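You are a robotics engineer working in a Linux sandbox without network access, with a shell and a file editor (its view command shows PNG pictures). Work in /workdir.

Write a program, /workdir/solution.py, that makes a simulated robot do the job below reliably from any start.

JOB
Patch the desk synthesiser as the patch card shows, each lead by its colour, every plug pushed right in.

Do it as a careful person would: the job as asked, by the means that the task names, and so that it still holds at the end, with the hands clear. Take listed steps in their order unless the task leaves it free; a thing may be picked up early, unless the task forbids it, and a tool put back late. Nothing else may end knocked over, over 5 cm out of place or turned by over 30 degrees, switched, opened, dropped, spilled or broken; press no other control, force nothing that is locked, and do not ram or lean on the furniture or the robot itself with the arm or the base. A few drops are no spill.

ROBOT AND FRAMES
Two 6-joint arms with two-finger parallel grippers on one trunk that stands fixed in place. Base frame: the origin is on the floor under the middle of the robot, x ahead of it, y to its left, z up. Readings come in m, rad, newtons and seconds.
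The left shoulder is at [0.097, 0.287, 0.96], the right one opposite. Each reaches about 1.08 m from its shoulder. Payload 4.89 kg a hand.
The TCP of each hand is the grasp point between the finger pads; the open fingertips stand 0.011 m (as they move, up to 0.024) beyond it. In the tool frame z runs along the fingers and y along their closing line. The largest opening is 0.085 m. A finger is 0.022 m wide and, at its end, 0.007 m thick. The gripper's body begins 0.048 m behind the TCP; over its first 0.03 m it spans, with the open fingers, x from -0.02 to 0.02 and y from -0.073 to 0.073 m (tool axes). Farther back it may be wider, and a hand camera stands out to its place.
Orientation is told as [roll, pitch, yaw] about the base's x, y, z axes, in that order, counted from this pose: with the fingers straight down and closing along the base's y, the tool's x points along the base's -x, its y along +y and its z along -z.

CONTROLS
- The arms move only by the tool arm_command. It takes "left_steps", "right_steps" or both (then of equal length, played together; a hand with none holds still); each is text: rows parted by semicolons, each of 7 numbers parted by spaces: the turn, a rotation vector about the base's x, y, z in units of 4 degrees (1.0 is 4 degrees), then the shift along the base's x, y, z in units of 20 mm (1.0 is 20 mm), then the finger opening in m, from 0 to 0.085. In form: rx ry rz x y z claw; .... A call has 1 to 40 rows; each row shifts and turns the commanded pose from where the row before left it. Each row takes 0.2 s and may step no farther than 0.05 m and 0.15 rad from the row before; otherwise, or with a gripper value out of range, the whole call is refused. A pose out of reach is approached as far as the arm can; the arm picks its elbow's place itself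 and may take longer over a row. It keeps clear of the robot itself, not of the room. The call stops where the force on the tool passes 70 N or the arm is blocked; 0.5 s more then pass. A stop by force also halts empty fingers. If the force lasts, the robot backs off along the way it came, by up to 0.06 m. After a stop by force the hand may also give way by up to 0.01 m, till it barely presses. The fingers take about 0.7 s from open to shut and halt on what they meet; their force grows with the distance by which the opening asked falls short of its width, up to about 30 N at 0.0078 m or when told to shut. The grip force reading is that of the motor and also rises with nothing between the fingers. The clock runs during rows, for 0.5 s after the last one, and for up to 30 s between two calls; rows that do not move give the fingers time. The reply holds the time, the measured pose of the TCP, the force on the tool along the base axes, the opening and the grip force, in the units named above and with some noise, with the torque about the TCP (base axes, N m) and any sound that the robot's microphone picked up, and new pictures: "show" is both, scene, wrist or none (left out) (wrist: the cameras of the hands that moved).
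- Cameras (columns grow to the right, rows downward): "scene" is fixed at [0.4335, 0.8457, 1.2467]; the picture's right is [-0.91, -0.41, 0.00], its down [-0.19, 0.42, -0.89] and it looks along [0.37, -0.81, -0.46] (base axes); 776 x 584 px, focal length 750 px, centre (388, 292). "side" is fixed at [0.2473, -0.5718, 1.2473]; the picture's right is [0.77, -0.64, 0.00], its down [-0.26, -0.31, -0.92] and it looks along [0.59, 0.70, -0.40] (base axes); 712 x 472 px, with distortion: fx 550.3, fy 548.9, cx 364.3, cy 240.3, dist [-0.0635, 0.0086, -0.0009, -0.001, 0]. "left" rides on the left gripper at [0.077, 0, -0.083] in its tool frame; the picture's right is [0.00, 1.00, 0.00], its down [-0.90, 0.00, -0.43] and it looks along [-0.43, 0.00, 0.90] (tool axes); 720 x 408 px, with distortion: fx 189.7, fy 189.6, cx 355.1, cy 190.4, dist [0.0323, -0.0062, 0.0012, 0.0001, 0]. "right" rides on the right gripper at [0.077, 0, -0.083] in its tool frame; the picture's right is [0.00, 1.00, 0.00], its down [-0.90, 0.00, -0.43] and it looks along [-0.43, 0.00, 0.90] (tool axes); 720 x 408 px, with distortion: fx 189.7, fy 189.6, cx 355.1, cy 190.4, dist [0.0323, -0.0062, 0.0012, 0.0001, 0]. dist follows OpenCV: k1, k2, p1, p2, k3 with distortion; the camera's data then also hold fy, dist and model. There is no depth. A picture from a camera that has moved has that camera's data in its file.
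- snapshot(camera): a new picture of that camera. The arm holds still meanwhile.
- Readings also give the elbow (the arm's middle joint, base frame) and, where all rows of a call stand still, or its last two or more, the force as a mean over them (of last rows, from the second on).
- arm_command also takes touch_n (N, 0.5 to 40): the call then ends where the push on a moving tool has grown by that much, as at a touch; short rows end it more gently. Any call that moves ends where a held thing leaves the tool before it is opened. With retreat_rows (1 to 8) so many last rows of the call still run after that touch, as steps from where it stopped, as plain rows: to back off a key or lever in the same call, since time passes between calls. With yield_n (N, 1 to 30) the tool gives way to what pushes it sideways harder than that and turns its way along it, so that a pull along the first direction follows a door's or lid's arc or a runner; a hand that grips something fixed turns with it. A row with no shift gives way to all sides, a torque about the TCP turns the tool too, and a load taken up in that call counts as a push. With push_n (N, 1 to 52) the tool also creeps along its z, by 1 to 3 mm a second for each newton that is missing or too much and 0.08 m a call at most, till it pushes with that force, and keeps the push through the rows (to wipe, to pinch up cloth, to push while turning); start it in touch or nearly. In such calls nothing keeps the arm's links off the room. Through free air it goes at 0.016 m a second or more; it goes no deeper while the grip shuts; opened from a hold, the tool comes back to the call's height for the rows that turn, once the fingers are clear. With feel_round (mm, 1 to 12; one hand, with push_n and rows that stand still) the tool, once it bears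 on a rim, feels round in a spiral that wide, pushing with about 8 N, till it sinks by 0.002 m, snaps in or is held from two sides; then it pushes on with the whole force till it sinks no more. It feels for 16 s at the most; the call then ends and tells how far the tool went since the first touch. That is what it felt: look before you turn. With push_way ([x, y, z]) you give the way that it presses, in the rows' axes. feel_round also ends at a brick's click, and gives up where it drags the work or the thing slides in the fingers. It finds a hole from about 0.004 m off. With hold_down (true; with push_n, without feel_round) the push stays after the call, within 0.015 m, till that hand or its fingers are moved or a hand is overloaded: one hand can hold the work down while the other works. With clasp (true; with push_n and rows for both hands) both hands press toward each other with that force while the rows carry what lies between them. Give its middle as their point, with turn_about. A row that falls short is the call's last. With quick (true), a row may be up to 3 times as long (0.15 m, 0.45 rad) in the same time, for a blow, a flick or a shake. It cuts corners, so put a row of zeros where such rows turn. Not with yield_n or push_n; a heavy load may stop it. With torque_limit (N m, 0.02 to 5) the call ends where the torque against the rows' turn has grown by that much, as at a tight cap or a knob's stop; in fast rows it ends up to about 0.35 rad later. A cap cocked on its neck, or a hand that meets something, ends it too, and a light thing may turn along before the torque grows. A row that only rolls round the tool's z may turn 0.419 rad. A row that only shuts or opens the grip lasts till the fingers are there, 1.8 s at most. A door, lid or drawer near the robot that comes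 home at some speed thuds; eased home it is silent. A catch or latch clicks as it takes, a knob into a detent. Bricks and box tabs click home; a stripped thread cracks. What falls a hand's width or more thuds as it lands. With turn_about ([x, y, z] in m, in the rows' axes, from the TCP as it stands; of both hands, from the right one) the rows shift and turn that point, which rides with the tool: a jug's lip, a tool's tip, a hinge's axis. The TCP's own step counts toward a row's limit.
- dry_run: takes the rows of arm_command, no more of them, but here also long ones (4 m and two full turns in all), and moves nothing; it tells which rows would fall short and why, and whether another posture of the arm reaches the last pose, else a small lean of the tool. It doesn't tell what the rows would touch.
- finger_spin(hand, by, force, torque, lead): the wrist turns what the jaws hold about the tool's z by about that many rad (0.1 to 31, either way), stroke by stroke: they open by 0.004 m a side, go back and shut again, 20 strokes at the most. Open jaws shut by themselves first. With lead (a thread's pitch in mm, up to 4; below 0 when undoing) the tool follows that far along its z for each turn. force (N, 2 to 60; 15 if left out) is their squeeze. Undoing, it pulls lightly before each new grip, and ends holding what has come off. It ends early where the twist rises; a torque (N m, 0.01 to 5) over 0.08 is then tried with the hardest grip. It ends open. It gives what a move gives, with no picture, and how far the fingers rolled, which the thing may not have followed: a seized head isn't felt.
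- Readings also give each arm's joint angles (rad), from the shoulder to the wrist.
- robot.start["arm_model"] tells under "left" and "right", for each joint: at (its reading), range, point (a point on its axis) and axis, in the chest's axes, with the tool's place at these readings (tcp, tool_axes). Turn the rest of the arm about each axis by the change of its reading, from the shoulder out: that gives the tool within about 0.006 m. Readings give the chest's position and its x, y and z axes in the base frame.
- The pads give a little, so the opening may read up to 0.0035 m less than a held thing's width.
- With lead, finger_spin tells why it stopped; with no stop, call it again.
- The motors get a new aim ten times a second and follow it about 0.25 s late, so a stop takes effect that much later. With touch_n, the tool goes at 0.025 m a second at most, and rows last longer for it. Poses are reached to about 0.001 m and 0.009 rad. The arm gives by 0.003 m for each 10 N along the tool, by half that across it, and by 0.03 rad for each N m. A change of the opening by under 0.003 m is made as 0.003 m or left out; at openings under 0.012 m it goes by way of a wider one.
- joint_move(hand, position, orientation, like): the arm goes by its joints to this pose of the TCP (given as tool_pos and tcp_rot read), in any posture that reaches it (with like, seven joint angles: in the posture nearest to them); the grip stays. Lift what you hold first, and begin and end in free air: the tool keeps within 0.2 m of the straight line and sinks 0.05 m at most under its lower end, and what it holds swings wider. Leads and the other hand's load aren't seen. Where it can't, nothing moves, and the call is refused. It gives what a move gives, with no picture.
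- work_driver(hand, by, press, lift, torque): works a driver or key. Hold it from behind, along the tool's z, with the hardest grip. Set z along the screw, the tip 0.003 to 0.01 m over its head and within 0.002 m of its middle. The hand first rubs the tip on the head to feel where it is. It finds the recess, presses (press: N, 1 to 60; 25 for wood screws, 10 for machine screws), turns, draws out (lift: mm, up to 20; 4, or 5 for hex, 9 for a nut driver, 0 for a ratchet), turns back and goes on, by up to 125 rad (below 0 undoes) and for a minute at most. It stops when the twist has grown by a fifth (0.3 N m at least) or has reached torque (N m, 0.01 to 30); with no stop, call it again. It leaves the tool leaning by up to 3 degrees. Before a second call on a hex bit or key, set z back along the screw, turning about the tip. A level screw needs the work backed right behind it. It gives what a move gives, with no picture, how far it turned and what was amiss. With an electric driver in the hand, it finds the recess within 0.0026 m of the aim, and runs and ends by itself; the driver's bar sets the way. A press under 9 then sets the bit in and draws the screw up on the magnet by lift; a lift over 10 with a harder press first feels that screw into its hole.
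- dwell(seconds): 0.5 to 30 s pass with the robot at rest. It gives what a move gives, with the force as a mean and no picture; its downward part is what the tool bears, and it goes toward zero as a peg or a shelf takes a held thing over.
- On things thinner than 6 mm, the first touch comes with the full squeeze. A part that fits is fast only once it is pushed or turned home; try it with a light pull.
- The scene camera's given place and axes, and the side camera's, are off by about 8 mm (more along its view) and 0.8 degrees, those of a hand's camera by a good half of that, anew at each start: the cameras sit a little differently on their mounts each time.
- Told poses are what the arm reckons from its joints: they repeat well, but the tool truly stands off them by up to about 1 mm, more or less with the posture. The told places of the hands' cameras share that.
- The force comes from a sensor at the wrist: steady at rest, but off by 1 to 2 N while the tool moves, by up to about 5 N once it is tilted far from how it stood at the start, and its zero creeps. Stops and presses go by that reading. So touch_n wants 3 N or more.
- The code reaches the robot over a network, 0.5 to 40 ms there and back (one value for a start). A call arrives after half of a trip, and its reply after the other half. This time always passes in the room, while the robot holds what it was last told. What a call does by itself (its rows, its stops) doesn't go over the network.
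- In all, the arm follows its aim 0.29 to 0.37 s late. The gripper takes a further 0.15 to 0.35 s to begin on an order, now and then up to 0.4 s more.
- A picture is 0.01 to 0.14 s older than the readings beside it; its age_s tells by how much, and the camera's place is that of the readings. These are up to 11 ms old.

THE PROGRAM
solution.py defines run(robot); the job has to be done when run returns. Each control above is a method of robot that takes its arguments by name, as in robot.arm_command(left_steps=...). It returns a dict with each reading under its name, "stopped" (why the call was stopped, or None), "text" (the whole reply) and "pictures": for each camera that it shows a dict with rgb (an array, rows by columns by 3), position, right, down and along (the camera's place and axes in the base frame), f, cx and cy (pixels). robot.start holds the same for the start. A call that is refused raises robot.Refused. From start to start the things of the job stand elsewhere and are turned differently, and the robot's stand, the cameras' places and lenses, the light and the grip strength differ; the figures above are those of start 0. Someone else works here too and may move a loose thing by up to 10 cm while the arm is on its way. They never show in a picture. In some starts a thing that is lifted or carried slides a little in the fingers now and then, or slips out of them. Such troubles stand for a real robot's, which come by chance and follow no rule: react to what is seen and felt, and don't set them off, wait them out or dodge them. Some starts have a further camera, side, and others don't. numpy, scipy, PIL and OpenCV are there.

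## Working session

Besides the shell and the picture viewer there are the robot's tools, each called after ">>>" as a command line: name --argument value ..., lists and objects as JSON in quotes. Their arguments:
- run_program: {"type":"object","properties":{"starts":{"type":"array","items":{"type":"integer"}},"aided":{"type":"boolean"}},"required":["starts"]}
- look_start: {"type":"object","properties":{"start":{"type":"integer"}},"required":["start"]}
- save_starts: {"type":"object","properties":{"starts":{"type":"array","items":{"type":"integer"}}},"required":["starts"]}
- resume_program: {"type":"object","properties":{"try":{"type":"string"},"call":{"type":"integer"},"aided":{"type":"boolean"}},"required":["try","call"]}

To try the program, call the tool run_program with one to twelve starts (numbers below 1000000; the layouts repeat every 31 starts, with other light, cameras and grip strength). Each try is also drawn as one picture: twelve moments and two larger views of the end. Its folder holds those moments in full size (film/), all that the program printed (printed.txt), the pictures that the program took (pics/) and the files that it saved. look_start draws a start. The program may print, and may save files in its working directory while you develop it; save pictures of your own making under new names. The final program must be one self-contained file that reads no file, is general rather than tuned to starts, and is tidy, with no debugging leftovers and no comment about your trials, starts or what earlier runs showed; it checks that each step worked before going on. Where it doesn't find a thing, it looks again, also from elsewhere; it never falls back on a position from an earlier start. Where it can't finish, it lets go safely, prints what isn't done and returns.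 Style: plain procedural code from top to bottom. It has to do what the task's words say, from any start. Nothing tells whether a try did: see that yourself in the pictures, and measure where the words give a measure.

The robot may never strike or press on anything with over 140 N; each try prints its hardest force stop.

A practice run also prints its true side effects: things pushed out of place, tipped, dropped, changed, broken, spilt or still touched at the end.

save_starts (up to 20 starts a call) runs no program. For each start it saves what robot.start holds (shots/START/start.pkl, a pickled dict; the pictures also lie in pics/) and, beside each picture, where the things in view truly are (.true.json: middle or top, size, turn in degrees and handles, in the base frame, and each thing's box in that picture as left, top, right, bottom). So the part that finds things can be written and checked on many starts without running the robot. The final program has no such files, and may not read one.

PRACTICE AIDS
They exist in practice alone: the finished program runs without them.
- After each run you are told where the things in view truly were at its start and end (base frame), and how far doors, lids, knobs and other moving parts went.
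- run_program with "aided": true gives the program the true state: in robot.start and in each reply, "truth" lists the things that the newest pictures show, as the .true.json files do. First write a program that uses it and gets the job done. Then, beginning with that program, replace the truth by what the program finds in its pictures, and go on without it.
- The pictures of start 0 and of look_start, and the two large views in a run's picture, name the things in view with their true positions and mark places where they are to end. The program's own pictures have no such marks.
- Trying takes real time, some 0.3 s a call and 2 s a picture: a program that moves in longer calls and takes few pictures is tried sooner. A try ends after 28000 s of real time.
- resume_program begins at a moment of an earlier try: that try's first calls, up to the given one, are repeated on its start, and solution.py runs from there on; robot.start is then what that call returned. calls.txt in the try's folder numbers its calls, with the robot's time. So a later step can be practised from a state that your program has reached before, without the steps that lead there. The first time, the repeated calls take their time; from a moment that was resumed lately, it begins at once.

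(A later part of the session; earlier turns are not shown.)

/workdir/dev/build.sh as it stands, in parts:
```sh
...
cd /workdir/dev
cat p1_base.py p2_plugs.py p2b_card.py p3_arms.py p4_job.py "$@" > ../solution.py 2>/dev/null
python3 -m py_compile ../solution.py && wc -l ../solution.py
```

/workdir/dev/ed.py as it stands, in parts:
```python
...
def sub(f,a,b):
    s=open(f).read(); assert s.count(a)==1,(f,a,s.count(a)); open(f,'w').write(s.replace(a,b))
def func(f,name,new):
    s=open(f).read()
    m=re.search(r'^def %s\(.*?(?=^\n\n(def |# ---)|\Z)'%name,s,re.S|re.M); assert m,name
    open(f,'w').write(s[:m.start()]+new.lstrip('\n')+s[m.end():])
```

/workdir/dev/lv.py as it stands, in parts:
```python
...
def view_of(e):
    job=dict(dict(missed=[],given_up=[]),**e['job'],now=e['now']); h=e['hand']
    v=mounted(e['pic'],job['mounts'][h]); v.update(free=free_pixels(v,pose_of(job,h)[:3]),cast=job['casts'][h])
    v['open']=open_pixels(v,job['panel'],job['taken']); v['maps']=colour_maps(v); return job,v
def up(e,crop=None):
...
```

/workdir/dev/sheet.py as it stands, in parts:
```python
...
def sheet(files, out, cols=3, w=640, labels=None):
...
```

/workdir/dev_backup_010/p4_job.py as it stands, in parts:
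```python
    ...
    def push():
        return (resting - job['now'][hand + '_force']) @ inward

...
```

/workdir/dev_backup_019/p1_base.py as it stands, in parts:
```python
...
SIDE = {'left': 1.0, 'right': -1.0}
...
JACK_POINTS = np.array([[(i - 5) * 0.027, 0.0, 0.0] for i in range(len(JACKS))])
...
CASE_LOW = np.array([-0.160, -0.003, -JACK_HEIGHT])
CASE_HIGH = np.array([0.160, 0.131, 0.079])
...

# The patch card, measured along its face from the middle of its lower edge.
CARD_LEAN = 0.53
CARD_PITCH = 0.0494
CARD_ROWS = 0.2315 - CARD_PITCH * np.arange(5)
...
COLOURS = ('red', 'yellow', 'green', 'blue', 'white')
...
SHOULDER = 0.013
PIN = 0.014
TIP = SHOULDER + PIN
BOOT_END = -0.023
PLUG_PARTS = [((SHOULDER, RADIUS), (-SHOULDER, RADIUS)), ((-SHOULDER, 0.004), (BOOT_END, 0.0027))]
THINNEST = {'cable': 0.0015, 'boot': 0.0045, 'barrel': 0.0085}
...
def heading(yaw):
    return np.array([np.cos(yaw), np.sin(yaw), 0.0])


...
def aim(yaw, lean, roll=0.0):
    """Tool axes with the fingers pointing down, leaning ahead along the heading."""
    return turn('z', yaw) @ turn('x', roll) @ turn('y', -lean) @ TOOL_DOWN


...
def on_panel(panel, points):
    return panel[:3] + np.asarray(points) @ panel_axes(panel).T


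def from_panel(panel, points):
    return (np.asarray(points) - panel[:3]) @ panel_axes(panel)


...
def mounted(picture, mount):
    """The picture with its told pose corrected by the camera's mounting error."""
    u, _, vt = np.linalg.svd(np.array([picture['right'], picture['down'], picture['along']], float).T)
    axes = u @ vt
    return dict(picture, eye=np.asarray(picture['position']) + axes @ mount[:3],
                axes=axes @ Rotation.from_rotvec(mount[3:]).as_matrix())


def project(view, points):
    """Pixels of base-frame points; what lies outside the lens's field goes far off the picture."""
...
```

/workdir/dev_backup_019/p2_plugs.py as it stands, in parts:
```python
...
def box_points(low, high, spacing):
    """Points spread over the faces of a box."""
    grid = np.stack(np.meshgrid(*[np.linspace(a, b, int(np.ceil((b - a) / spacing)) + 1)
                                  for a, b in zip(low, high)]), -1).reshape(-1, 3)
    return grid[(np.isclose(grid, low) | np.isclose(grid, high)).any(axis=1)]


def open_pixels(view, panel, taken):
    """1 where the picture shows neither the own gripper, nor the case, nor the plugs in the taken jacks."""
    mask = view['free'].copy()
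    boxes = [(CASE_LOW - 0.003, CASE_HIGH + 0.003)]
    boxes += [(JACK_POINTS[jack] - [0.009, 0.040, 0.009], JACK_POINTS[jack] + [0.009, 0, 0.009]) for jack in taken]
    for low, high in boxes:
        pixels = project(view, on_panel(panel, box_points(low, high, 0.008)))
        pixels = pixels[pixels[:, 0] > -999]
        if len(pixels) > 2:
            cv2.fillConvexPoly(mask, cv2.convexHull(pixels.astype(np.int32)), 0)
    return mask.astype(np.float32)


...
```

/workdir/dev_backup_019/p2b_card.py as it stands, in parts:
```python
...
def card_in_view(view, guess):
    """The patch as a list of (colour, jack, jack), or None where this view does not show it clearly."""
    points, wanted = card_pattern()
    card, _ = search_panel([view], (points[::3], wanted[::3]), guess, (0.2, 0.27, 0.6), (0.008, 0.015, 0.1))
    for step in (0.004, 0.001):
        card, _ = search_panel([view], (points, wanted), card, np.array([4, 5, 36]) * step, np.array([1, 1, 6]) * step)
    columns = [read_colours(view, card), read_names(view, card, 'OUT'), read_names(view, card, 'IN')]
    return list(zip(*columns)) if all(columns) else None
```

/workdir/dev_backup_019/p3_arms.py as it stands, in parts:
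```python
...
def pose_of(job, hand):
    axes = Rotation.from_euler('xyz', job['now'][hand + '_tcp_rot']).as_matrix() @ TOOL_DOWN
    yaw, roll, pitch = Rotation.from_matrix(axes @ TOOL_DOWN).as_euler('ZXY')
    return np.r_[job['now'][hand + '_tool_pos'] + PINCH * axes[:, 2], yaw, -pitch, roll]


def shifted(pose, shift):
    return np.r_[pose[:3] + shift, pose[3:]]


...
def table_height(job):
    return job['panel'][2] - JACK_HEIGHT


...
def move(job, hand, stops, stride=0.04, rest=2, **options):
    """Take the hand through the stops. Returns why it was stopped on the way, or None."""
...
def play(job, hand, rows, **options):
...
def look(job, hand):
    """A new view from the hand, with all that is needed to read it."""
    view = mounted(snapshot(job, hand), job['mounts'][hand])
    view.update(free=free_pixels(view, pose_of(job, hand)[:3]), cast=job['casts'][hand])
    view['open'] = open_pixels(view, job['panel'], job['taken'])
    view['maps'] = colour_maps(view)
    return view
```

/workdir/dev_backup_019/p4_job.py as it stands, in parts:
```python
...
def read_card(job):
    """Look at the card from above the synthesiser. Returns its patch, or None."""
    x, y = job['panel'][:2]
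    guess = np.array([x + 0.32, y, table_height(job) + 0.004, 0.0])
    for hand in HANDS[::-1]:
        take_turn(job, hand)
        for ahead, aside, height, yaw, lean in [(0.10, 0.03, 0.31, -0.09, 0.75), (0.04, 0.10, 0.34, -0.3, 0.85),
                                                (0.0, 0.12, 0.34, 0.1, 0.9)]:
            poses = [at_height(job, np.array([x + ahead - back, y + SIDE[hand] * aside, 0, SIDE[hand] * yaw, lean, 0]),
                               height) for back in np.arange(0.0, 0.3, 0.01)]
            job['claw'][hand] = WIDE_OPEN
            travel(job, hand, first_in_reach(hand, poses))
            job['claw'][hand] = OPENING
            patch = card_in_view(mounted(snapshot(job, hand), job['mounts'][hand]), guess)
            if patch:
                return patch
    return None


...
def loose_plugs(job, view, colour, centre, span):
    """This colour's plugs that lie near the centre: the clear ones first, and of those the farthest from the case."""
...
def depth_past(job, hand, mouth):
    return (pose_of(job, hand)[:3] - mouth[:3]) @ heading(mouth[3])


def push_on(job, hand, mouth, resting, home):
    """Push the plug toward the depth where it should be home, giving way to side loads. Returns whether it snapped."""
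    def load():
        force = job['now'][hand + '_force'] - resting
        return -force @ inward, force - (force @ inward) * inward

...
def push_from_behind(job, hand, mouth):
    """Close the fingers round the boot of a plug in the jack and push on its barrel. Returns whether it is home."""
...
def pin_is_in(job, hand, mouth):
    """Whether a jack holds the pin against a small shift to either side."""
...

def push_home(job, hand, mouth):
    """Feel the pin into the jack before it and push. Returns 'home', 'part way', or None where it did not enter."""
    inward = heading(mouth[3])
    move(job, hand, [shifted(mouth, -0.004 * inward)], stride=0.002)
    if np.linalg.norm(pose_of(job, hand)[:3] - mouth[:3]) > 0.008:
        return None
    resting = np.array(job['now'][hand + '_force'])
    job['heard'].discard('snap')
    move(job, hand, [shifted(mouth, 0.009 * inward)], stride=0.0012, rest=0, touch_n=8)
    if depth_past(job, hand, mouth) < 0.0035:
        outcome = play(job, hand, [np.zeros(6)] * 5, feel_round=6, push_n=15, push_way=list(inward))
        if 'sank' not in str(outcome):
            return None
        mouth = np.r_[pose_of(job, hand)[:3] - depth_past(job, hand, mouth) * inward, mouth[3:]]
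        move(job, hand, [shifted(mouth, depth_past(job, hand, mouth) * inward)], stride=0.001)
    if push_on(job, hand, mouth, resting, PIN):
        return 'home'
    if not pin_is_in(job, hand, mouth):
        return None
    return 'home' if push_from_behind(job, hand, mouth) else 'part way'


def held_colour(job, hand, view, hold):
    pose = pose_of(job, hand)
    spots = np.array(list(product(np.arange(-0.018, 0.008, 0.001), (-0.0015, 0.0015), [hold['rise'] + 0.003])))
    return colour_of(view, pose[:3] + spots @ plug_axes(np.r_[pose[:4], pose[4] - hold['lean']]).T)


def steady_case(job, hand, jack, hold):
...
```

```bash
cd /workdir/dev; python3 - <<'E'
exec(open('ed.py').read())
func('p4_job.py','push_home','''
def push_home(job, hand, mouth):
    """Feel the pin into the jack before it and push. Returns 'home', 'part way', or None where it did not enter."""
    inward, closing = heading(mouth[3]), aim(*mouth[3:])[:, 1]
    move(job, hand, [shifted(mouth, -0.004 * inward)], stride=0.002)
    if np.linalg.norm(pose_of(job, hand)[:3] - mouth[:3]) > 0.008:
        return None
    resting, width = np.array(job['now'][hand + '_force']), job['now'][hand + '_grip_width']
    job['heard'].discard('snap')
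    for least in (-PIN, 0.0015):
        if least < depth_past(job, hand, mouth) < ENTERED:
            move(job, hand, [shifted(mouth, 0.009 * inward)], stride=0.0012, rest=0, touch_n=8)
    if depth_past(job, hand, mouth) < ENTERED:
        outcome = play(job, hand, [np.zeros(6)] * 5, feel_round=6, push_n=15, push_way=list(inward))
        if 'sank' not in str(outcome):
            return None
        felt = np.r_[pose_of(job, hand)[:3], mouth[3:]]
        mouth = shifted(mouth, (felt - mouth)[:3] @ closing * closing)
        losing_grip = job['now'][hand + '_grip_width'] < width - 0.0005
        if losing_grip:
            return 'home' if push_from_behind(job, hand, mouth) else 'part way'
        move(job, hand, [felt], stride=0.001)
    if push_on(job, hand, mouth, resting, PIN):
        return 'home'
    if not pin_is_in(job, hand, mouth):
        return None
    return 'home' if push_from_behind(job, hand, mouth) else 'part way'
''')
sub('p1_base.py',"TIP = SHOULDER + PIN\n","TIP = SHOULDER + PIN\nENTERED = 0.0035\n")
sub('p1_base.py',"CARD_LEAN = 0.53\n","CARD_LOW = np.array([-0.23, -0.03, 0.0])\nCARD_HIGH = np.array([0.23, 0.17, 0.28])\nCARD_LEAN = 0.53\n")
sub('p1_base.py',"# The patch card, measured along its face from the middle of its lower edge.","# The patch card, measured from the middle of its lower edge; its rows and fields are measured along its face.")
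func('p2_plugs.py','open_pixels','''
def open_pixels(view, panel, card, taken):
    """1 where the picture shows neither the own gripper, the card, the case nor the plugs in the taken jacks."""
    mask = view['free'].copy()
    boxes = [(card, CARD_LOW, CARD_HIGH), (panel, CASE_LOW - 0.003, CASE_HIGH + 0.003)]
    boxes += [(panel, jack - [0.009, 0.040, 0.009], jack + [0.009, 0, 0.009]) for jack in JACK_POINTS[list(taken)]]
    for frame, low, high in boxes:
        pixels = project(view, on_panel(frame, box_points(low, high, 0.008)))
        pixels = pixels[pixels[:, 0] > -999]
        if len(pixels) > 2:
            cv2.fillConvexPoly(mask, cv2.convexHull(pixels.astype(np.int32)), 0)
    return mask.astype(np.float32)
''')
sub('p3_arms.py',"open_pixels(view, job['panel'], job['taken'])","open_pixels(view, job['panel'], job['card'], job['taken'])")
sub('p2b_card.py','''"""The patch as a list of (colour, jack, jack), or None where this view does not show it clearly."""''','''"""The card's pose, and its patch as a list of (colour, jack, jack), or None where that is not clear."""''')
sub('p2b_card.py',"    return list(zip(*columns)) if all(columns) else None","    return card, list(zip(*columns)) if all(columns) else None")
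sub('p4_job.py',"            patch = card_in_view(","            job['card'], patch = card_in_view(")
sub('lv.py',"open_pixels(v,job['panel'],job['taken'])","open_pixels(v,job['panel'],job.get('card',np.array([3.,0,0,0])),job['taken'])")
E
./build.sh; awk 'length>120 {print FILENAME": "FNR": "length}' ../solution.py
python3 - <<'E'
exec(open('lv.py').read())
import os,time
ims=[];lab=[]
for run in sorted(r for r in os.listdir('../runs') if r[:3] in('020','015')):
    e=load(run,10); job=e['job']; x,y=job['panel'][:2]
    card,patch=card_in_view(mounted(e['pic'],job['mounts'][e['hand']]),np.array([x+0.32,y,table_height(job)+0.004,0]))
    out=[]
    for i in (11,12):
        e=load(run,i); e['job']['card']=card; job,v=view_of(e)
        place=job['panel'][:3]+[0.06,SIDE[e['hand']]*0.3,0]
        out+=[c[0]+str(len(p)) for c in COLOURS for p in [loose_plugs(job,v,c,place,0.24)] if p]
        if run[-3:] in('214','230','225') :
            im=(v['rgb']*(0.45+0.55*v['open'][...,None])).astype(np.uint8)[::-1,::-1,::-1].copy(); ims.append(im); lab.append(run)
    print(run,card,from_panel(job['panel'],card[:3]),bool(patch),out)
sheet(ims,'/workdir/view/a.png',cols=2,w=640,labels=lab)
E
```

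```text
1366 ../solution.py
015_start100 [ 1.1367  0.028   0.744  -0.112 ] [-0.1233  0.2841 -0.036 ] True ['g2', 'w2', 'r2', 'y1', 'b2']
015_start102 [1.1468 0.0234 0.744  0.194 ] [ 0.0111  0.3154 -0.036 ] True ['g2', 'w2', 'r2', 'y2', 'b2']
015_start103 [ 1.129  -0.0379  0.7444 -0.282 ] [ 0.0559  0.2991 -0.036 ] True ['g2', 'w2', 'r2', 'y2', 'b2']
015_start104 [ 1.1268 -0.0909  0.7442  0.3   ] [ 0.0584  0.3143 -0.036 ] True ['g2', 'w2', 'r2', 'y2', 'b2']
015_start95 [ 1.1309 -0.0121  0.744  -0.006 ] [ 0.0124  0.3081 -0.036 ] True ['g2', 'w2', 'r2', 'y2', 'b2']
015_start97 [ 1.1443  0.0946  0.7437 -0.118 ] [-0.1166  0.2992 -0.036 ] True ['g2', 'w2', 'r2', 'y2', 'b2']
015_start98 [ 1.1192  0.1426  0.7442 -0.024 ] [-0.1234  0.2838 -0.036 ] True ['g2', 'w2', 'r2', 'y2', 'b2']
015_start99 [ 1.1655 -0.0334  0.7457  0.154 ] [ 0.091   0.3281 -0.036 ] True ['g2', 'w2', 'r2', 'y2', 'b2']
020_start214 [1.13   0.0093 0.7443 0.282 ] [-0.0797  0.2601 -0.036 ] True ['g2', 'w2', 'r2', 'y2', 'b2']
020_start219 [ 1.1287 -0.0095  0.7442 -0.006 ] [ 0.0105  0.3064 -0.036 ] True ['g2', 'w2', 'r2', 'y2', 'b2']
020_start223 [ 1.164  -0.0334  0.7432  0.154 ] [ 0.0898  0.3272 -0.036 ] True ['g2', 'w2', 'r2', 'y2', 'b2']
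020_start224 [ 1.1377  0.0295  0.7437 -0.13  ] [-0.1242  0.285  -0.036 ] True ['g2', 'w2', 'r2', 'y2', 'b2']
020_start225 [ 1.1832 -0.026   0.7441  0.112 ] [-0.0342  0.3243 -0.036 ] True ['g2', 'w2', 'r2', 'y2', 'b2']
020_start226 [1.145  0.0235 0.7433 0.2   ] [ 0.0116  0.3134 -0.036 ] True ['g2', 'w2', 'r2', 'y2', 'b2']
020_start227 [ 1.1323 -0.0366  0.7439 -0.288 ] [ 0.0551  0.3021 -0.036 ] True ['g2', 'w2', 'r2', 'y2', 'b2']
020_start228 [ 1.1294 -0.094   0.7444  0.3   ] [ 0.0588  0.3173 -0.036 ] True ['g2', 'w2', 'r2', 'y2', 'b2']
020_start229 [ 1.1391 -0.0643  0.7448 -0.012 ] [ 0.0874  0.3232 -0.036 ] True ['g2', 'w2', 'r2', 'y2', 'b2']
020_start230 [ 1.1866 -0.017   0.7439 -0.358 ] [-0.0653  0.3271 -0.036 ] True ['g2', 'w2', 'r2', 'y2', 'b2']
020_start245 [1.1299 0.0093 0.7439 0.282 ] [-0.079   0.2603 -0.036 ] True ['g2', 'w2', 'r2', 'y2', 'b2']
020_start276 [1.131  0.0106 0.7442 0.282 ] [-0.0808  0.2607 -0.036 ] True ['g2', 'w2', 'r2', 'y2', 'b2']
```

View /workdir/view/a.png

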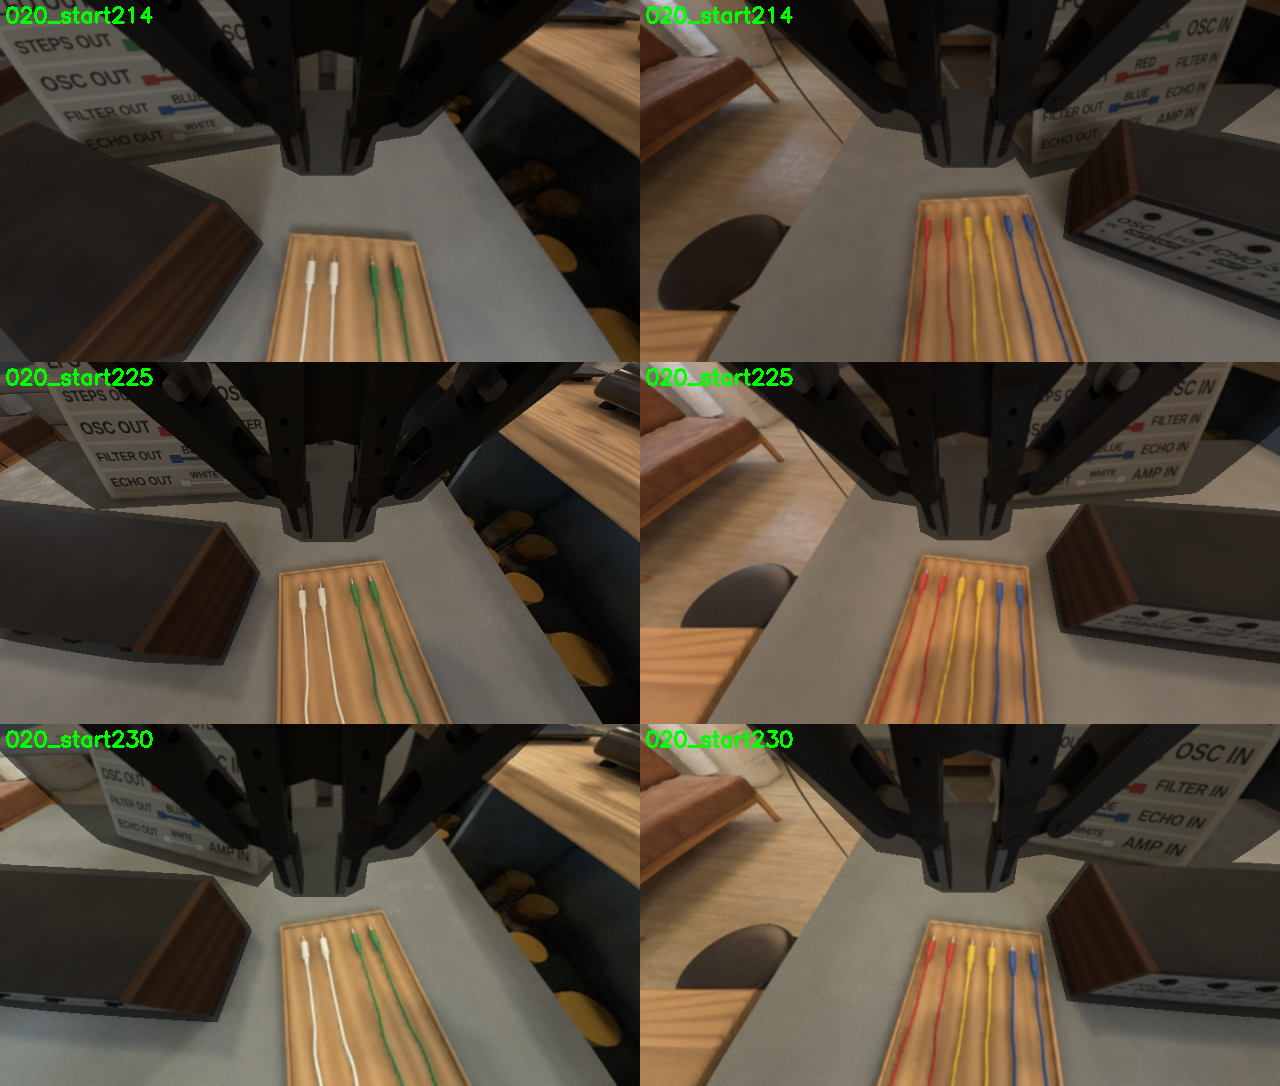

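```bash
cd /workdir && ls && cd dev && cat build.sh && ./build.sh && wc -l ../solution.py && python -c "import ast;ast.parse(open('/workdir/solution.py').read())" && du -sh ../runs; df -h /workdir | tail -1
```

```text
__pycache__
dev
dev_backup_010
dev_backup_014
dev_backup_015
dev_backup_016
dev_backup_017
dev_backup_018
dev_backup_019
pics
runs
shots
solution.py
start0
view
#!/bin/bash
cd /workdir/dev
cat p1_base.py p2_plugs.py p2b_card.py p3_arms.py p4_job.py "$@" > ../solution.py 2>/dev/null
python3 -m py_compile ../solution.py && wc -l ../solution.py
1366 ../solution.py
1366 ../solution.py
2.1G	../runs
/dev/vda        252G  3.8G   78G   5% /
```

```bash
cd /workdir && sed -n 1,480p solution.py
```

```text
"""Patch the desk synthesiser as its patch card shows."""
from itertools import product

import cv2
import numpy as np
from scipy import ndimage
from scipy.optimize import least_squares, linear_sum_assignment
from scipy.spatial.distance import cdist
from scipy.spatial.transform import Rotation

UP = np.array([0.0, 0.0, 1.0])
TOOL_DOWN = np.diag([-1.0, 1.0, -1.0])
HANDS = ('left', 'right')
OTHER = {'left': 'right', 'right': 'left'}
SIDE = {'left': 1.0, 'right': -1.0}
ARM_ROOT = {hand: np.array([0.06, SIDE[hand] * 0.42, 0.96]) for hand in HANDS}

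# The synthesiser, measured from its middle jack: to the right, into the case, upward.
JACKS = ['OSC IN', 'OSC OUT', 'LFO OUT', 'ECHO IN', 'ECHO OUT', 'STEPS IN', 'STEPS OUT',
         'AMP IN', 'AMP OUT', 'FILTER IN', 'FILTER OUT']
JACK_POINTS = np.array([[(i - 5) * 0.027, 0.0, 0.0] for i in range(len(JACKS))])
KNOB_POINTS = np.array([[(i - 5) * 0.027, -0.0005, 0.053] for i in (0.5, 2, 3.5, 5.5, 7.5, 9.5)])
PANEL_DOTS = np.vstack([JACK_POINTS, KNOB_POINTS])
JACK_HEIGHT = 0.040
CASE_LOW = np.array([-0.160, -0.003, -JACK_HEIGHT])
CASE_HIGH = np.array([0.160, 0.131, 0.079])
PLUG_LOW = np.array([-0.009, -0.036, -0.004])
PLUG_HIGH = np.array([0.009, 0.0, 0.006])
JACK_GUESS = 0.78

# The patch card, measured from the middle of its lower edge; its rows and fields are measured along its face.
CARD_LOW = np.array([-0.23, -0.03, 0.0])
CARD_HIGH = np.array([0.23, 0.17, 0.28])
CARD_LEAN = 0.53
CARD_PITCH = 0.0494
CARD_ROWS = 0.2315 - CARD_PITCH * np.arange(5)
CARD_FIELDS = {'OUT': (-0.190, -0.0625), 'IN': (0.084, 0.189)}
CARD_PLUGS = (-0.037, 0.057)
LETTER_WIDTHS = {' ': 28, 'I': 28, 'F': 61, 'L': 61, 'T': 61, 'E': 67, 'P': 67, 'S': 67, 'O': 78, 'M': 83}

# A plug is x, y, z of its barrel's middle, its yaw and its pitch. Lengths run from there toward the pin.
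COLOURS = ('red', 'yellow', 'green', 'blue', 'white')
TINTS = np.array([(0.95, 0.32, 0.3), (1.1, 0.9, 0.3), (0.36, 0.7, 0.39), (0.3, 0.46, 0.86), (1.18, 1.15, 1.1)])
RADIUS = 0.0055
SHOULDER = 0.013
PIN = 0.014
TIP = SHOULDER + PIN
ENTERED = 0.0035
BOOT_END = -0.023
PLUG_PARTS = [((SHOULDER, RADIUS), (-SHOULDER, RADIUS)), ((-SHOULDER, 0.004), (BOOT_END, 0.0027))]
THINNEST = {'cable': 0.0015, 'boot': 0.0045, 'barrel': 0.0085}
TRAY_FLOOR = 0.005
TRAY_RIM = 0.005

# A hand's pose is x, y, z of its pinch point (near the fingertips), its yaw, lean and roll.
PINCH = 0.021
GRIP_BACK = 0.003
GRIP_LEAN = 0.21
LOW_LEAN = 0.58
FINGER_WIDTH = 0.022
ARM_LENGTH = 0.80
ARM_RADIUS = 0.06
NARROW = 0.018
OPENING = 0.024
WIDE_OPEN = 0.085
APPROACH = 0.045
TRAVEL_HEIGHT = 0.17
CARRY_HEIGHT = 0.075
STIFFNESS = 4500.0
HOLD_DOWN = 35
HARDEST_PUSH = 45


# ---------------------------------------------------------------- geometry

def turn(axis, angle):
    return Rotation.from_euler(axis, angle).as_matrix()


def heading(yaw):
    return np.array([np.cos(yaw), np.sin(yaw), 0.0])


def wrap(angle):
    return (angle + np.pi) % (2 * np.pi) - np.pi


def ramp(values, low, high):
    return np.clip((values - low) / (high - low), 0, 1)


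def near_any(place, others, reach):
    return any(np.linalg.norm(place[:2] - other[:2]) < reach for other in others)


def aim(yaw, lean, roll=0.0):
    """Tool axes with the fingers pointing down, leaning ahead along the heading."""
    return turn('z', yaw) @ turn('x', roll) @ turn('y', -lean) @ TOOL_DOWN


def panel_axes(panel):
    """Columns: right, into the case, up. A panel is x, y, z of its middle jack and its yaw."""
    return turn('z', panel[3] - np.pi / 2)


def on_panel(panel, points):
    return panel[:3] + np.asarray(points) @ panel_axes(panel).T


def from_panel(panel, points):
    return (np.asarray(points) - panel[:3]) @ panel_axes(panel)


# ---------------------------------------------------------------- cameras

def mounted(picture, mount):
    """The picture with its told pose corrected by the camera's mounting error."""
    u, _, vt = np.linalg.svd(np.array([picture['right'], picture['down'], picture['along']], float).T)
    axes = u @ vt
    return dict(picture, eye=np.asarray(picture['position']) + axes @ mount[:3],
                axes=axes @ Rotation.from_rotvec(mount[3:]).as_matrix())


def project(view, points):
    """Pixels of base-frame points; what lies outside the lens's field goes far off the picture."""
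    local = (np.asarray(points) - view['eye']) @ view['axes']
    depth = np.maximum(local[..., 2], 1e-6)
    x, y = local[..., 0] / depth, local[..., 1] / depth
    k1, k2, p1, p2, k3 = view.get('dist', np.zeros(5))
    r2 = np.minimum(x * x + y * y, 5.5)
    gain = 1 + r2 * (k1 + r2 * (k2 + r2 * k3))
    xd = x * gain + 2 * p1 * x * y + p2 * (r2 + 2 * x * x)
    yd = y * gain + p1 * (r2 + 2 * y * y) + 2 * p2 * x * y
    pixels = np.stack([view['f'] * xd + view['cx'], view.get('fy', view['f']) * yd + view['cy']], -1)
    return np.where((r2 < 5.5)[..., None], pixels, -1000.0)


def sample(image, pixels, outside=np.nan):
    """Values of a float image at pixels of any shape."""
    flat = np.asarray(pixels, np.float32).reshape(-1, 2)
    count = len(flat)
    flat = np.resize(flat, (-(-count // 1024), 1024, 2))
    values = cv2.remap(image, flat, None, cv2.INTER_LINEAR, borderMode=cv2.BORDER_CONSTANT,
                       borderValue=(outside,) * 4)
    return values.reshape((-1,) + image.shape[2:])[:count].reshape(pixels.shape[:-1] + image.shape[2:])


def free_pixels(view, pinch):
    """1 where the own gripper, nearly shut, is not in the picture."""
    mask = np.ones(view['rgb'].shape[:2], np.uint8)
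    half = np.array([[30, -16], [50, -6], [54, 22], [104, 30], [150, 76], [310, 230]])
    outline = project(view, pinch) + np.vstack([half, half[::-1] * [-1, 1]])
    return cv2.fillPoly(mask, [outline.astype(np.int32)], 0)


def grey(view):
    return view['rgb'].astype(np.float32).mean(axis=2)


# ---------------------------------------------------------------- the panel

def panel_pattern():
    """Spots of the front that are dark (-1) or bright (+1)."""
    across = JACK_POINTS[:, 0]
    dark = [(x, 0.053) for x in KNOB_POINTS[:, 0]] * 3 + [(x, -0.029) for x in across]
    dark += [(x, 0.017) for x, name in zip(across, JACKS) if name.endswith('OUT')]
    dark += [(side * 0.155, z) for side in (-1, 1) for z in (-0.01, 0.02, 0.05)]
    dark += [(x, 0.073) for x in across[::2]]
    bright = [(x, -0.012) for x in across] + [(x, 0.003) for x in across[:-1] + 0.008]
    bright += [(x + side * 0.014, 0.053) for x in np.delete(KNOB_POINTS[:, 0], 1) for side in (-1, 1)] * 2
    points = np.array([(x, 0.0, z) for x, z in dark + bright])
    return points, np.r_[-np.ones(len(dark)), np.ones(len(bright))]


def shades(view):
    """The picture's log brightness, with NaN where the own gripper is in the way."""
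    image = 2 * np.log(cv2.GaussianBlur(grey(view), (0, 0), 0.8) + 80)
    return np.where(view.get('free', 1) > 0, image, np.nan).astype(np.float32)


def learn_front(views, panel):
    """The front as these views show it: spots and their shades."""
    across, up = np.meshgrid(np.arange(-0.1575, 0.16, 0.0025), np.arange(-0.037, 0.076, 0.0025))
    points = np.stack([across, 0 * across, up], -1)
    layers = np.ma.masked_invalid([sample(shades(view), project(view, on_panel(panel, points))) for view in views])
    front = np.ma.median(layers - np.ma.median(layers, axis=(1, 2), keepdims=True), axis=0).filled(0.0)
    return points[1::3, 1::3].reshape(-1, 3), ndimage.gaussian_filter(front, 0.6)[1::3, 1::3].ravel()


def search_panel(views, pattern, centre, spans, steps):
    """The best (panel, likeness) on a grid of x, y and yaw round the centre."""
    points, wanted = pattern
    offsets = [np.arange(-span, span + step / 2, step) for span, step in zip(spans, steps)]
    places = centre[:3] + np.stack(np.meshgrid(offsets[0], offsets[1], [0.0]), -1).reshape(-1, 3)
    images = [shades(view) for view in views]
    best = (centre, -1.0)
    for yaw in centre[3] + offsets[2]:
        spots = places[:, None] + points @ turn('z', yaw - np.pi / 2).T
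        likeness = 0.0
        for view, image in zip(views, images):
            values = sample(image, project(view, spots))
            seen = np.isfinite(values)
            count = seen.sum(axis=1, keepdims=True) + 1e-6
            pair = [(both - both.sum(axis=1, keepdims=True) / count) * seen
                    for both in (np.nan_to_num(values), wanted * seen)]
            match = (pair[0] * pair[1]).sum(axis=1) / np.prod(np.linalg.norm(pair, axis=2) + 0.5, axis=0)
            likeness = likeness + match * ramp(seen.mean(axis=1), 0.0, 0.7) / len(views)
        if likeness.max() > best[1]:
            best = (np.r_[places[likeness.argmax()], yaw], likeness.max())
    return best


def panel_dots(view, panel, reach):
    """(index, pixel) of the jacks and knobs seen as clean dark dots within reach of where they should be."""
    image = grey(view)
    found = []
    for index, dot in enumerate(PANEL_DOTS):
        radius = 0.0055 if index < len(JACKS) else 0.0105
        x, z = np.meshgrid(*[np.linspace(-radius, radius, 31)] * 2)
        patch = np.stack([x, 0 * x, z], -1)
        spread = np.hypot(x, z) / radius
        centre = dot.copy()
        for _ in range(5):
            values = sample(image, project(view, on_panel(panel, centre + patch)), 0.0)
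            ring = values[(spread > 0.85) & (spread <= 1.0)]
            ground = max(np.median(ring), 1.0)
            weight = np.clip(0.85 - values / ground, 0, None) * (spread < 0.9) + 1e-9
            centre += (patch * weight[..., None]).sum(axis=(0, 1)) / weight.sum()
        clean = ring.std() < 0.09 * ground and ground > 40 and weight.max() > 0.1
        if clean and np.linalg.norm(centre - dot) < reach:
            found.append((index, project(view, on_panel(panel, centre))))
    return found


def calibrate(pictures, panel):
    """Fit the panel and both cameras' mounts to pictures, given as (hand, picture), from many sides."""
    def mount(state, hand):
        return state[4:].reshape(2, 6)[HANDS.index(hand)]

    def misfit(state, dots):
        rows = [(project(mounted(picture, mount(state, hand)), on_panel(state[:4], PANEL_DOTS[[i for i, _ in seen]]))
                 - [pixel for _, pixel in seen]).ravel() for (hand, picture), seen in zip(pictures, dots) if seen]
        return np.concatenate(rows + [state[4:] * np.tile([40, 40, 40, 20, 20, 20], 2)])

    views = [mounted(picture, np.zeros(6)) for _, picture in pictures]
    panel, _ = search_panel(views, panel_pattern(), panel, (0.032, 0.032, 0.12), (0.004, 0.004, 0.02))
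    state = np.r_[panel, np.zeros(12)]
    for first in (True, False):
        views = [mounted(picture, mount(state, hand)) for hand, picture in pictures]
        dots = [panel_dots(view, settle_panel(view, panel), 0.009) if first else panel_dots(view, state[:4], 0.004)
                for view in views]
        fit = least_squares(misfit, state, args=(dots,), x_scale=1e-3, loss='soft_l1', f_scale=0.3)
        state = fit.x
    counts = {hand: sum(len(seen) for (h, _), seen in zip(pictures, dots) if h == hand) for hand in HANDS}
    good = min(counts.values()) >= 25 and np.median(np.abs(fit.fun)) < 0.3
    return state[:4], {hand: mount(state, hand) for hand in HANDS}, good


def settle_panel(view, panel):
    """The panel shifted by up to a centimetre to where this one view shows it."""
    tries = [search_panel([view], panel_pattern(), panel + [0, 0, dz, 0], (0.01, 0.01, 0.03), (0.002, 0.002, 0.015))
             for dz in (-0.004, 0.0, 0.004)]
    return max(tries, key=lambda found: found[1])[0]


def refit_panel(view, panel):
    """The panel's pose made exact by the dots in one view, or None where they do not bear it out."""
    def misfit(change):
        points = on_panel(panel + np.insert(change, 2, 0), PANEL_DOTS[[index for index, _ in dots]])
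        return np.r_[(project(view, points) - [pixel for _, pixel in dots]).ravel(), change * [100, 100, 20]]

    dots = panel_dots(view, panel, 0.003)
    if len(dots) < 3:
        return None
    fit = least_squares(misfit, np.zeros(3), x_scale=1e-3, loss='soft_l1', f_scale=0.3)
    return panel + np.insert(fit.x, 2, 0) if np.median(np.abs(fit.fun)) < 0.5 else None


def track_panel(view, front, panel):
    """The panel's pose in a view of its whole front, or None. It may have been moved from the given one."""
    sparse = (front[0][::3], front[1][::3])
    found = []
    for rough in (panel, search_panel([view], sparse, panel, (0.126, 0.126, 0.48), (0.007, 0.007, 0.06))[0]):
        for step in (0.003, 0.001):
            steps = np.array([1, 1, 8]) * step
            rough, likeness = search_panel([view], front, rough, 3 * steps, steps)
        found.append((likeness, rough))
    likeness, rough = max(found, key=lambda entry: entry[0])
    return refit_panel(view, rough) if likeness > 0.55 else None


# ---------------------------------------------------------------- plugs and cables

def table_colour(view, panel):
    """The camera's colour cast, taken from the grey table before the panel."""
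    spots = np.stack(np.meshgrid(np.linspace(-0.1, 0.1, 15), np.linspace(-0.17, -0.05, 10), [-JACK_HEIGHT]), -1)
    colour = np.nanmedian(sample(view['rgb'].astype(np.float32), project(view, on_panel(panel, spots[:, :, 0]))),
                          axis=(0, 1))
    return (colour / colour.mean()).astype(np.float32)


def colour_maps(view):
    """How much each pixel looks like each lead, like wood and like the table, from 0 to 1."""
    rgb = cv2.GaussianBlur(view['rgb'].astype(np.float32), (0, 0), 0.6) / view['cast'] + 3
    nearest_open = ndimage.distance_transform_edt(view['open'] == 0, return_distances=False, return_indices=True)
    around = cv2.medianBlur(np.clip(rgb[tuple(nearest_open)], 1, 255).astype(np.uint8), 51).astype(np.float32)
    r, g, b = np.moveaxis(rgb / rgb.sum(axis=2, keepdims=True), 2, 0)
    r0, _, b0 = np.moveaxis(around / around.sum(axis=2, keepdims=True), 2, 0)
    light = rgb[..., 1] / around[..., 1]
    greener = (r0 - r) / np.maximum(g - 0.333, 0.005)
    whiter = (rgb[..., 2] - around[..., 2]) / np.maximum(1.55 * around[..., 1] - around[..., 2], 1)
    maps = {'red': ramp(g, 0.32, 0.225) * ramp(r - b, 0.03, 0.10),
            'yellow': ramp(g, 0.342, 0.388) * ramp(greener, 0.45, 0.2),
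            'green': ramp(g, 0.345, 0.445) * ramp(greener, 0.1, 0.35),
            'blue': (ramp((b - r + r0 - b0) / np.maximum(0.25 + r0 - b0, 0.2), 0.12, 0.9)
                     * ramp(g, 0.355, 0.34) * np.maximum(ramp(light, 1.15, 1.0), ramp(b - r, 0.06, 0.12))),
            'white': ramp(whiter, 0.12, 0.9) * ramp(light, 1.03, 1.2) * ramp(b - r, 0.12, 0.06)}
    maps['lead'] = np.max([maps[colour] for colour in COLOURS], axis=0)
    for floor, share in (('wood', ramp(r - b, 0.07, 0.13)), ('table', ramp(r - b, 0.13, 0.07))):
        maps[floor] = cv2.morphologyEx(share * (1 - maps['lead']), cv2.MORPH_OPEN, np.ones((7, 7), np.uint8))
    return maps


def box_points(low, high, spacing):
    """Points spread over the faces of a box."""
    grid = np.stack(np.meshgrid(*[np.linspace(a, b, int(np.ceil((b - a) / spacing)) + 1)
                                  for a, b in zip(low, high)]), -1).reshape(-1, 3)
    return grid[(np.isclose(grid, low) | np.isclose(grid, high)).any(axis=1)]


def open_pixels(view, panel, card, taken):
    """1 where the picture shows neither the own gripper, the card, the case nor the plugs in the taken jacks."""
    mask = view['free'].copy()
    boxes = [(card, CARD_LOW, CARD_HIGH), (panel, CASE_LOW - 0.003, CASE_HIGH + 0.003)]
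    boxes += [(panel, jack - [0.009, 0.040, 0.009], jack + [0.009, 0, 0.009]) for jack in JACK_POINTS[list(taken)]]
    for frame, low, high in boxes:
        pixels = project(view, on_panel(frame, box_points(low, high, 0.008)))
        pixels = pixels[pixels[:, 0] > -999]
        if len(pixels) > 2:
            cv2.fillConvexPoly(mask, cv2.convexHull(pixels.astype(np.int32)), 0)
    return mask.astype(np.float32)


def seen_at(view, name, points):
    """One of the view's maps at base-frame points; 0 where they are hidden."""
    pixels = project(view, points)
    return sample(view['maps'][name], pixels, 0.0) * sample(view['open'], pixels, 0.0)


def colour_of(view, points):
    """The lead colour nearest to that at these points, judged where it is least pale. Greys count as white."""
    tints = sample(view['rgb'].astype(np.float32) / view['cast'], project(view, points), 0.0) + 1
    tints /= tints.sum(axis=1, keepdims=True)
    tint = np.median(tints[np.argsort(tints.std(axis=1))[len(tints) // 2:]], axis=0)
    return COLOURS[np.argmin(np.linalg.norm(TINTS / TINTS.sum(axis=1, keepdims=True) - tint, axis=1))]


def plug_axes(plug):
    """Columns: toward the pin, to its left, up."""
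    return turn('z', plug[3]) @ turn('y', -plug[4])


def level_grid(centre, yaw, ahead, across):
    """Points of a level plane, by rows along the heading and columns to its left."""
    return centre + ahead[:, None, None] * heading(yaw) + across[None, :, None] * heading(yaw + np.pi / 2)


def plug_zones(ahead, aside):
    """A barrel with a boot behind it and nothing before or beside it."""
    return [(0.71, (np.abs(ahead) < 0.012) & (aside < 0.0042)),
            (0.29, (ahead < -0.014) & (ahead > -0.023) & (aside < 0.0022)),
            (-0.57, (ahead > 0.017) & (ahead < 0.023) & (aside < 0.0045)),
            (-0.43, (np.abs(ahead) < 0.012) & (aside > 0.0085) & (aside < 0.0115))]


def cable_zones(ahead, aside):
    """A straight piece of cable with nothing beside it."""
    return [(1.0, (np.abs(ahead) < 0.013) & (aside < 0.0013)),
            (-3.0, (np.abs(ahead) < 0.013) & (aside > 0.0045) & (aside < 0.015))]


def spot_shapes(views, colour, zones, centre, span):
    """Rough poses of a shape that all the views show at the centre's height and within span, the likeliest first."""
    cell = 0.0015
    steps = np.arange(-span, span, cell)
    grid = level_grid(centre, 0.0, steps, steps)
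    plan = np.min([seen_at(view, colour, grid)
                   * (view['eye'][2] - centre[2] > 0.45 * np.linalg.norm(grid - view['eye'], axis=-1))
                   for view in views], axis=0).astype(np.float32)
    yaws = np.arange(-np.pi, np.pi, np.pi / 18)
    x, y = np.mgrid[-16:17, -16:17] * cell
    stencils = [sum(weight * zone / zone.sum() for weight, zone in zones(x * cos + y * sin, np.abs(y * cos - x * sin)))
                for cos, sin in zip(np.cos(yaws), np.sin(yaws))]
    answers = np.array([cv2.filter2D(plan, -1, stencil) for stencil in stencils])
    best = answers.max(axis=0)
    peaks = np.argwhere((best == ndimage.maximum_filter(best, 7)) & (best > 0.35))
    poses = []
    for row, column in sorted(peaks, key=lambda peak: -best[tuple(peak)]):
        if not near_any(grid[row, column], poses, 0.010):
            poses.append(np.r_[grid[row, column], yaws[answers[:, row, column].argmax()], 0.0])
    return poses


def outline_distance(view, plug, pixels):
    """Distance in pixels from the outline that the plug would have, below zero inside it."""
    angles = np.linspace(0, 2 * np.pi, 16, endpoint=False)
    distances = []
    for part in PLUG_PARTS:
        rings = np.vstack([np.stack([0 * angles + along, radius * np.cos(angles), radius * np.sin(angles)], -1)
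                           for along, radius in part])
        points = project(view, plug[:3] + rings @ plug_axes(plug).T)
        hull = points[cv2.convexHull(points.astype(np.float32), returnPoints=False)[:, 0]]
        edges = np.roll(hull, -1, axis=0) - hull
        normals = edges[:, ::-1] * [1, -1] / (np.linalg.norm(edges, axis=1, keepdims=True) + 1e-9)
        distances.append((pixels @ normals.T - (hull * normals).sum(axis=1)).max(axis=1))
    return np.min(distances, axis=0)


def plug_pixels(view, colour, plug):
    """The pixels on and round a plug that tell where it is, and their colour values."""
    middle = project(view, plug[:3])
    scale = view['f'] / np.linalg.norm(plug[:3] - view['eye'])
    steps = np.arange(-int(0.045 * scale), int(0.045 * scale) + 1)
    pixels = np.round(middle) + np.stack(np.meshgrid(steps, steps), -1).reshape(-1, 2)
    tail = project(view, plug[:3] + (BOOT_END + 0.002) * plug_axes(plug)[:, 0])
    values = sample(view['maps'][colour], pixels, 0.0)
    keep = (outline_distance(view, plug, pixels) < 2.5 + 0.002 * scale) & ((pixels - tail) @ (middle - tail) > 0)
    keep &= (sample(view['open'], pixels, 0.0) > 0.99) & (sample(view['maps']['lead'], pixels, 0.0) < values + 0.3)
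    return pixels[keep], values[keep]


def fit_plug(view, colour, plug):
    """The plug, shifted and turned on its floor to where it best explains the view, and how well, from 0 to 1."""
    def moved(change):
        return plug + np.r_[0.001 * (change[:2] - 1), 0.0, 0.05 * (change[2] - 1), 0.0]

    def covers(pose):
        return 1 / (1 + np.exp(np.clip(outline_distance(view, pose, pixels) / 0.55, -30, 30)))

    def misfit(change):
        cover = covers(moved(change))
        return values - cover * np.clip(values @ cover / (cover @ cover + 1e-9), 0.6, 1.1)

    for _ in range(2):
        pixels, values = plug_pixels(view, colour, plug)
        if len(pixels) <= 60:
            return plug, 0.0
        plug = moved(least_squares(misfit, np.ones(3), diff_step=0.02, loss='soft_l1', f_scale=0.3, max_nfev=15).x)
    plug[3] = wrap(plug[3])
    return plug, float(np.nan_to_num(np.corrcoef(covers(plug), values + 1e-6 * pixels[:, 0])[0, 1]))


# ---------------------------------------------------------------- the patch card

def card_points(across, up):
    """Points on the card, which leans back, from the middle of its lower edge."""
    across, up = np.meshgrid(across, up)
    return np.stack([across, up * np.sin(CARD_LEAN), up * np.cos(CARD_LEAN)], -1)


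def card_pattern():
    """Spots of the card and of the table before it, with the shades that any text would leave there."""
    across, up = np.arange(-0.2035, 0.21, 0.011), CARD_ROWS[-1] + np.arange(-4, 19) * CARD_PITCH / 4
    in_field = np.any([(across > left) & (across < right) for left, right in CARD_FIELDS.values()], axis=0)
    in_row = np.abs(up[:, None] - CARD_ROWS).min(axis=1) < 0.005
    shade = 1.0 - 2.0 * (in_row[:, None] & in_field) - 1.5 * (up[:, None] < 0)
    return card_points(across, up).reshape(-1, 3), shade.ravel()


def lettering(name, width):
    """The name in bold capitals on a strip of this many millimetres' width, at a pixel to the millimetre."""
    cells = []
    for letter in name:
        cell = np.zeros((70, LETTER_WIDTHS.get(letter, 72)), np.float32)
        if letter != ' ':
            ink = cv2.putText(np.zeros((100, 100), np.uint8), letter, (20, 70), cv2.FONT_HERSHEY_SIMPLEX, 2, 255, 8)
            left, top, wide, high = cv2.boundingRect(ink)
            edge = 2 if letter == 'T' else 6
            cell[:, edge:-edge] = cv2.resize(ink[top:top + high, left:left + wide], (cell.shape[1] - 2 * edge, 70))
        cells.append(cell)
```

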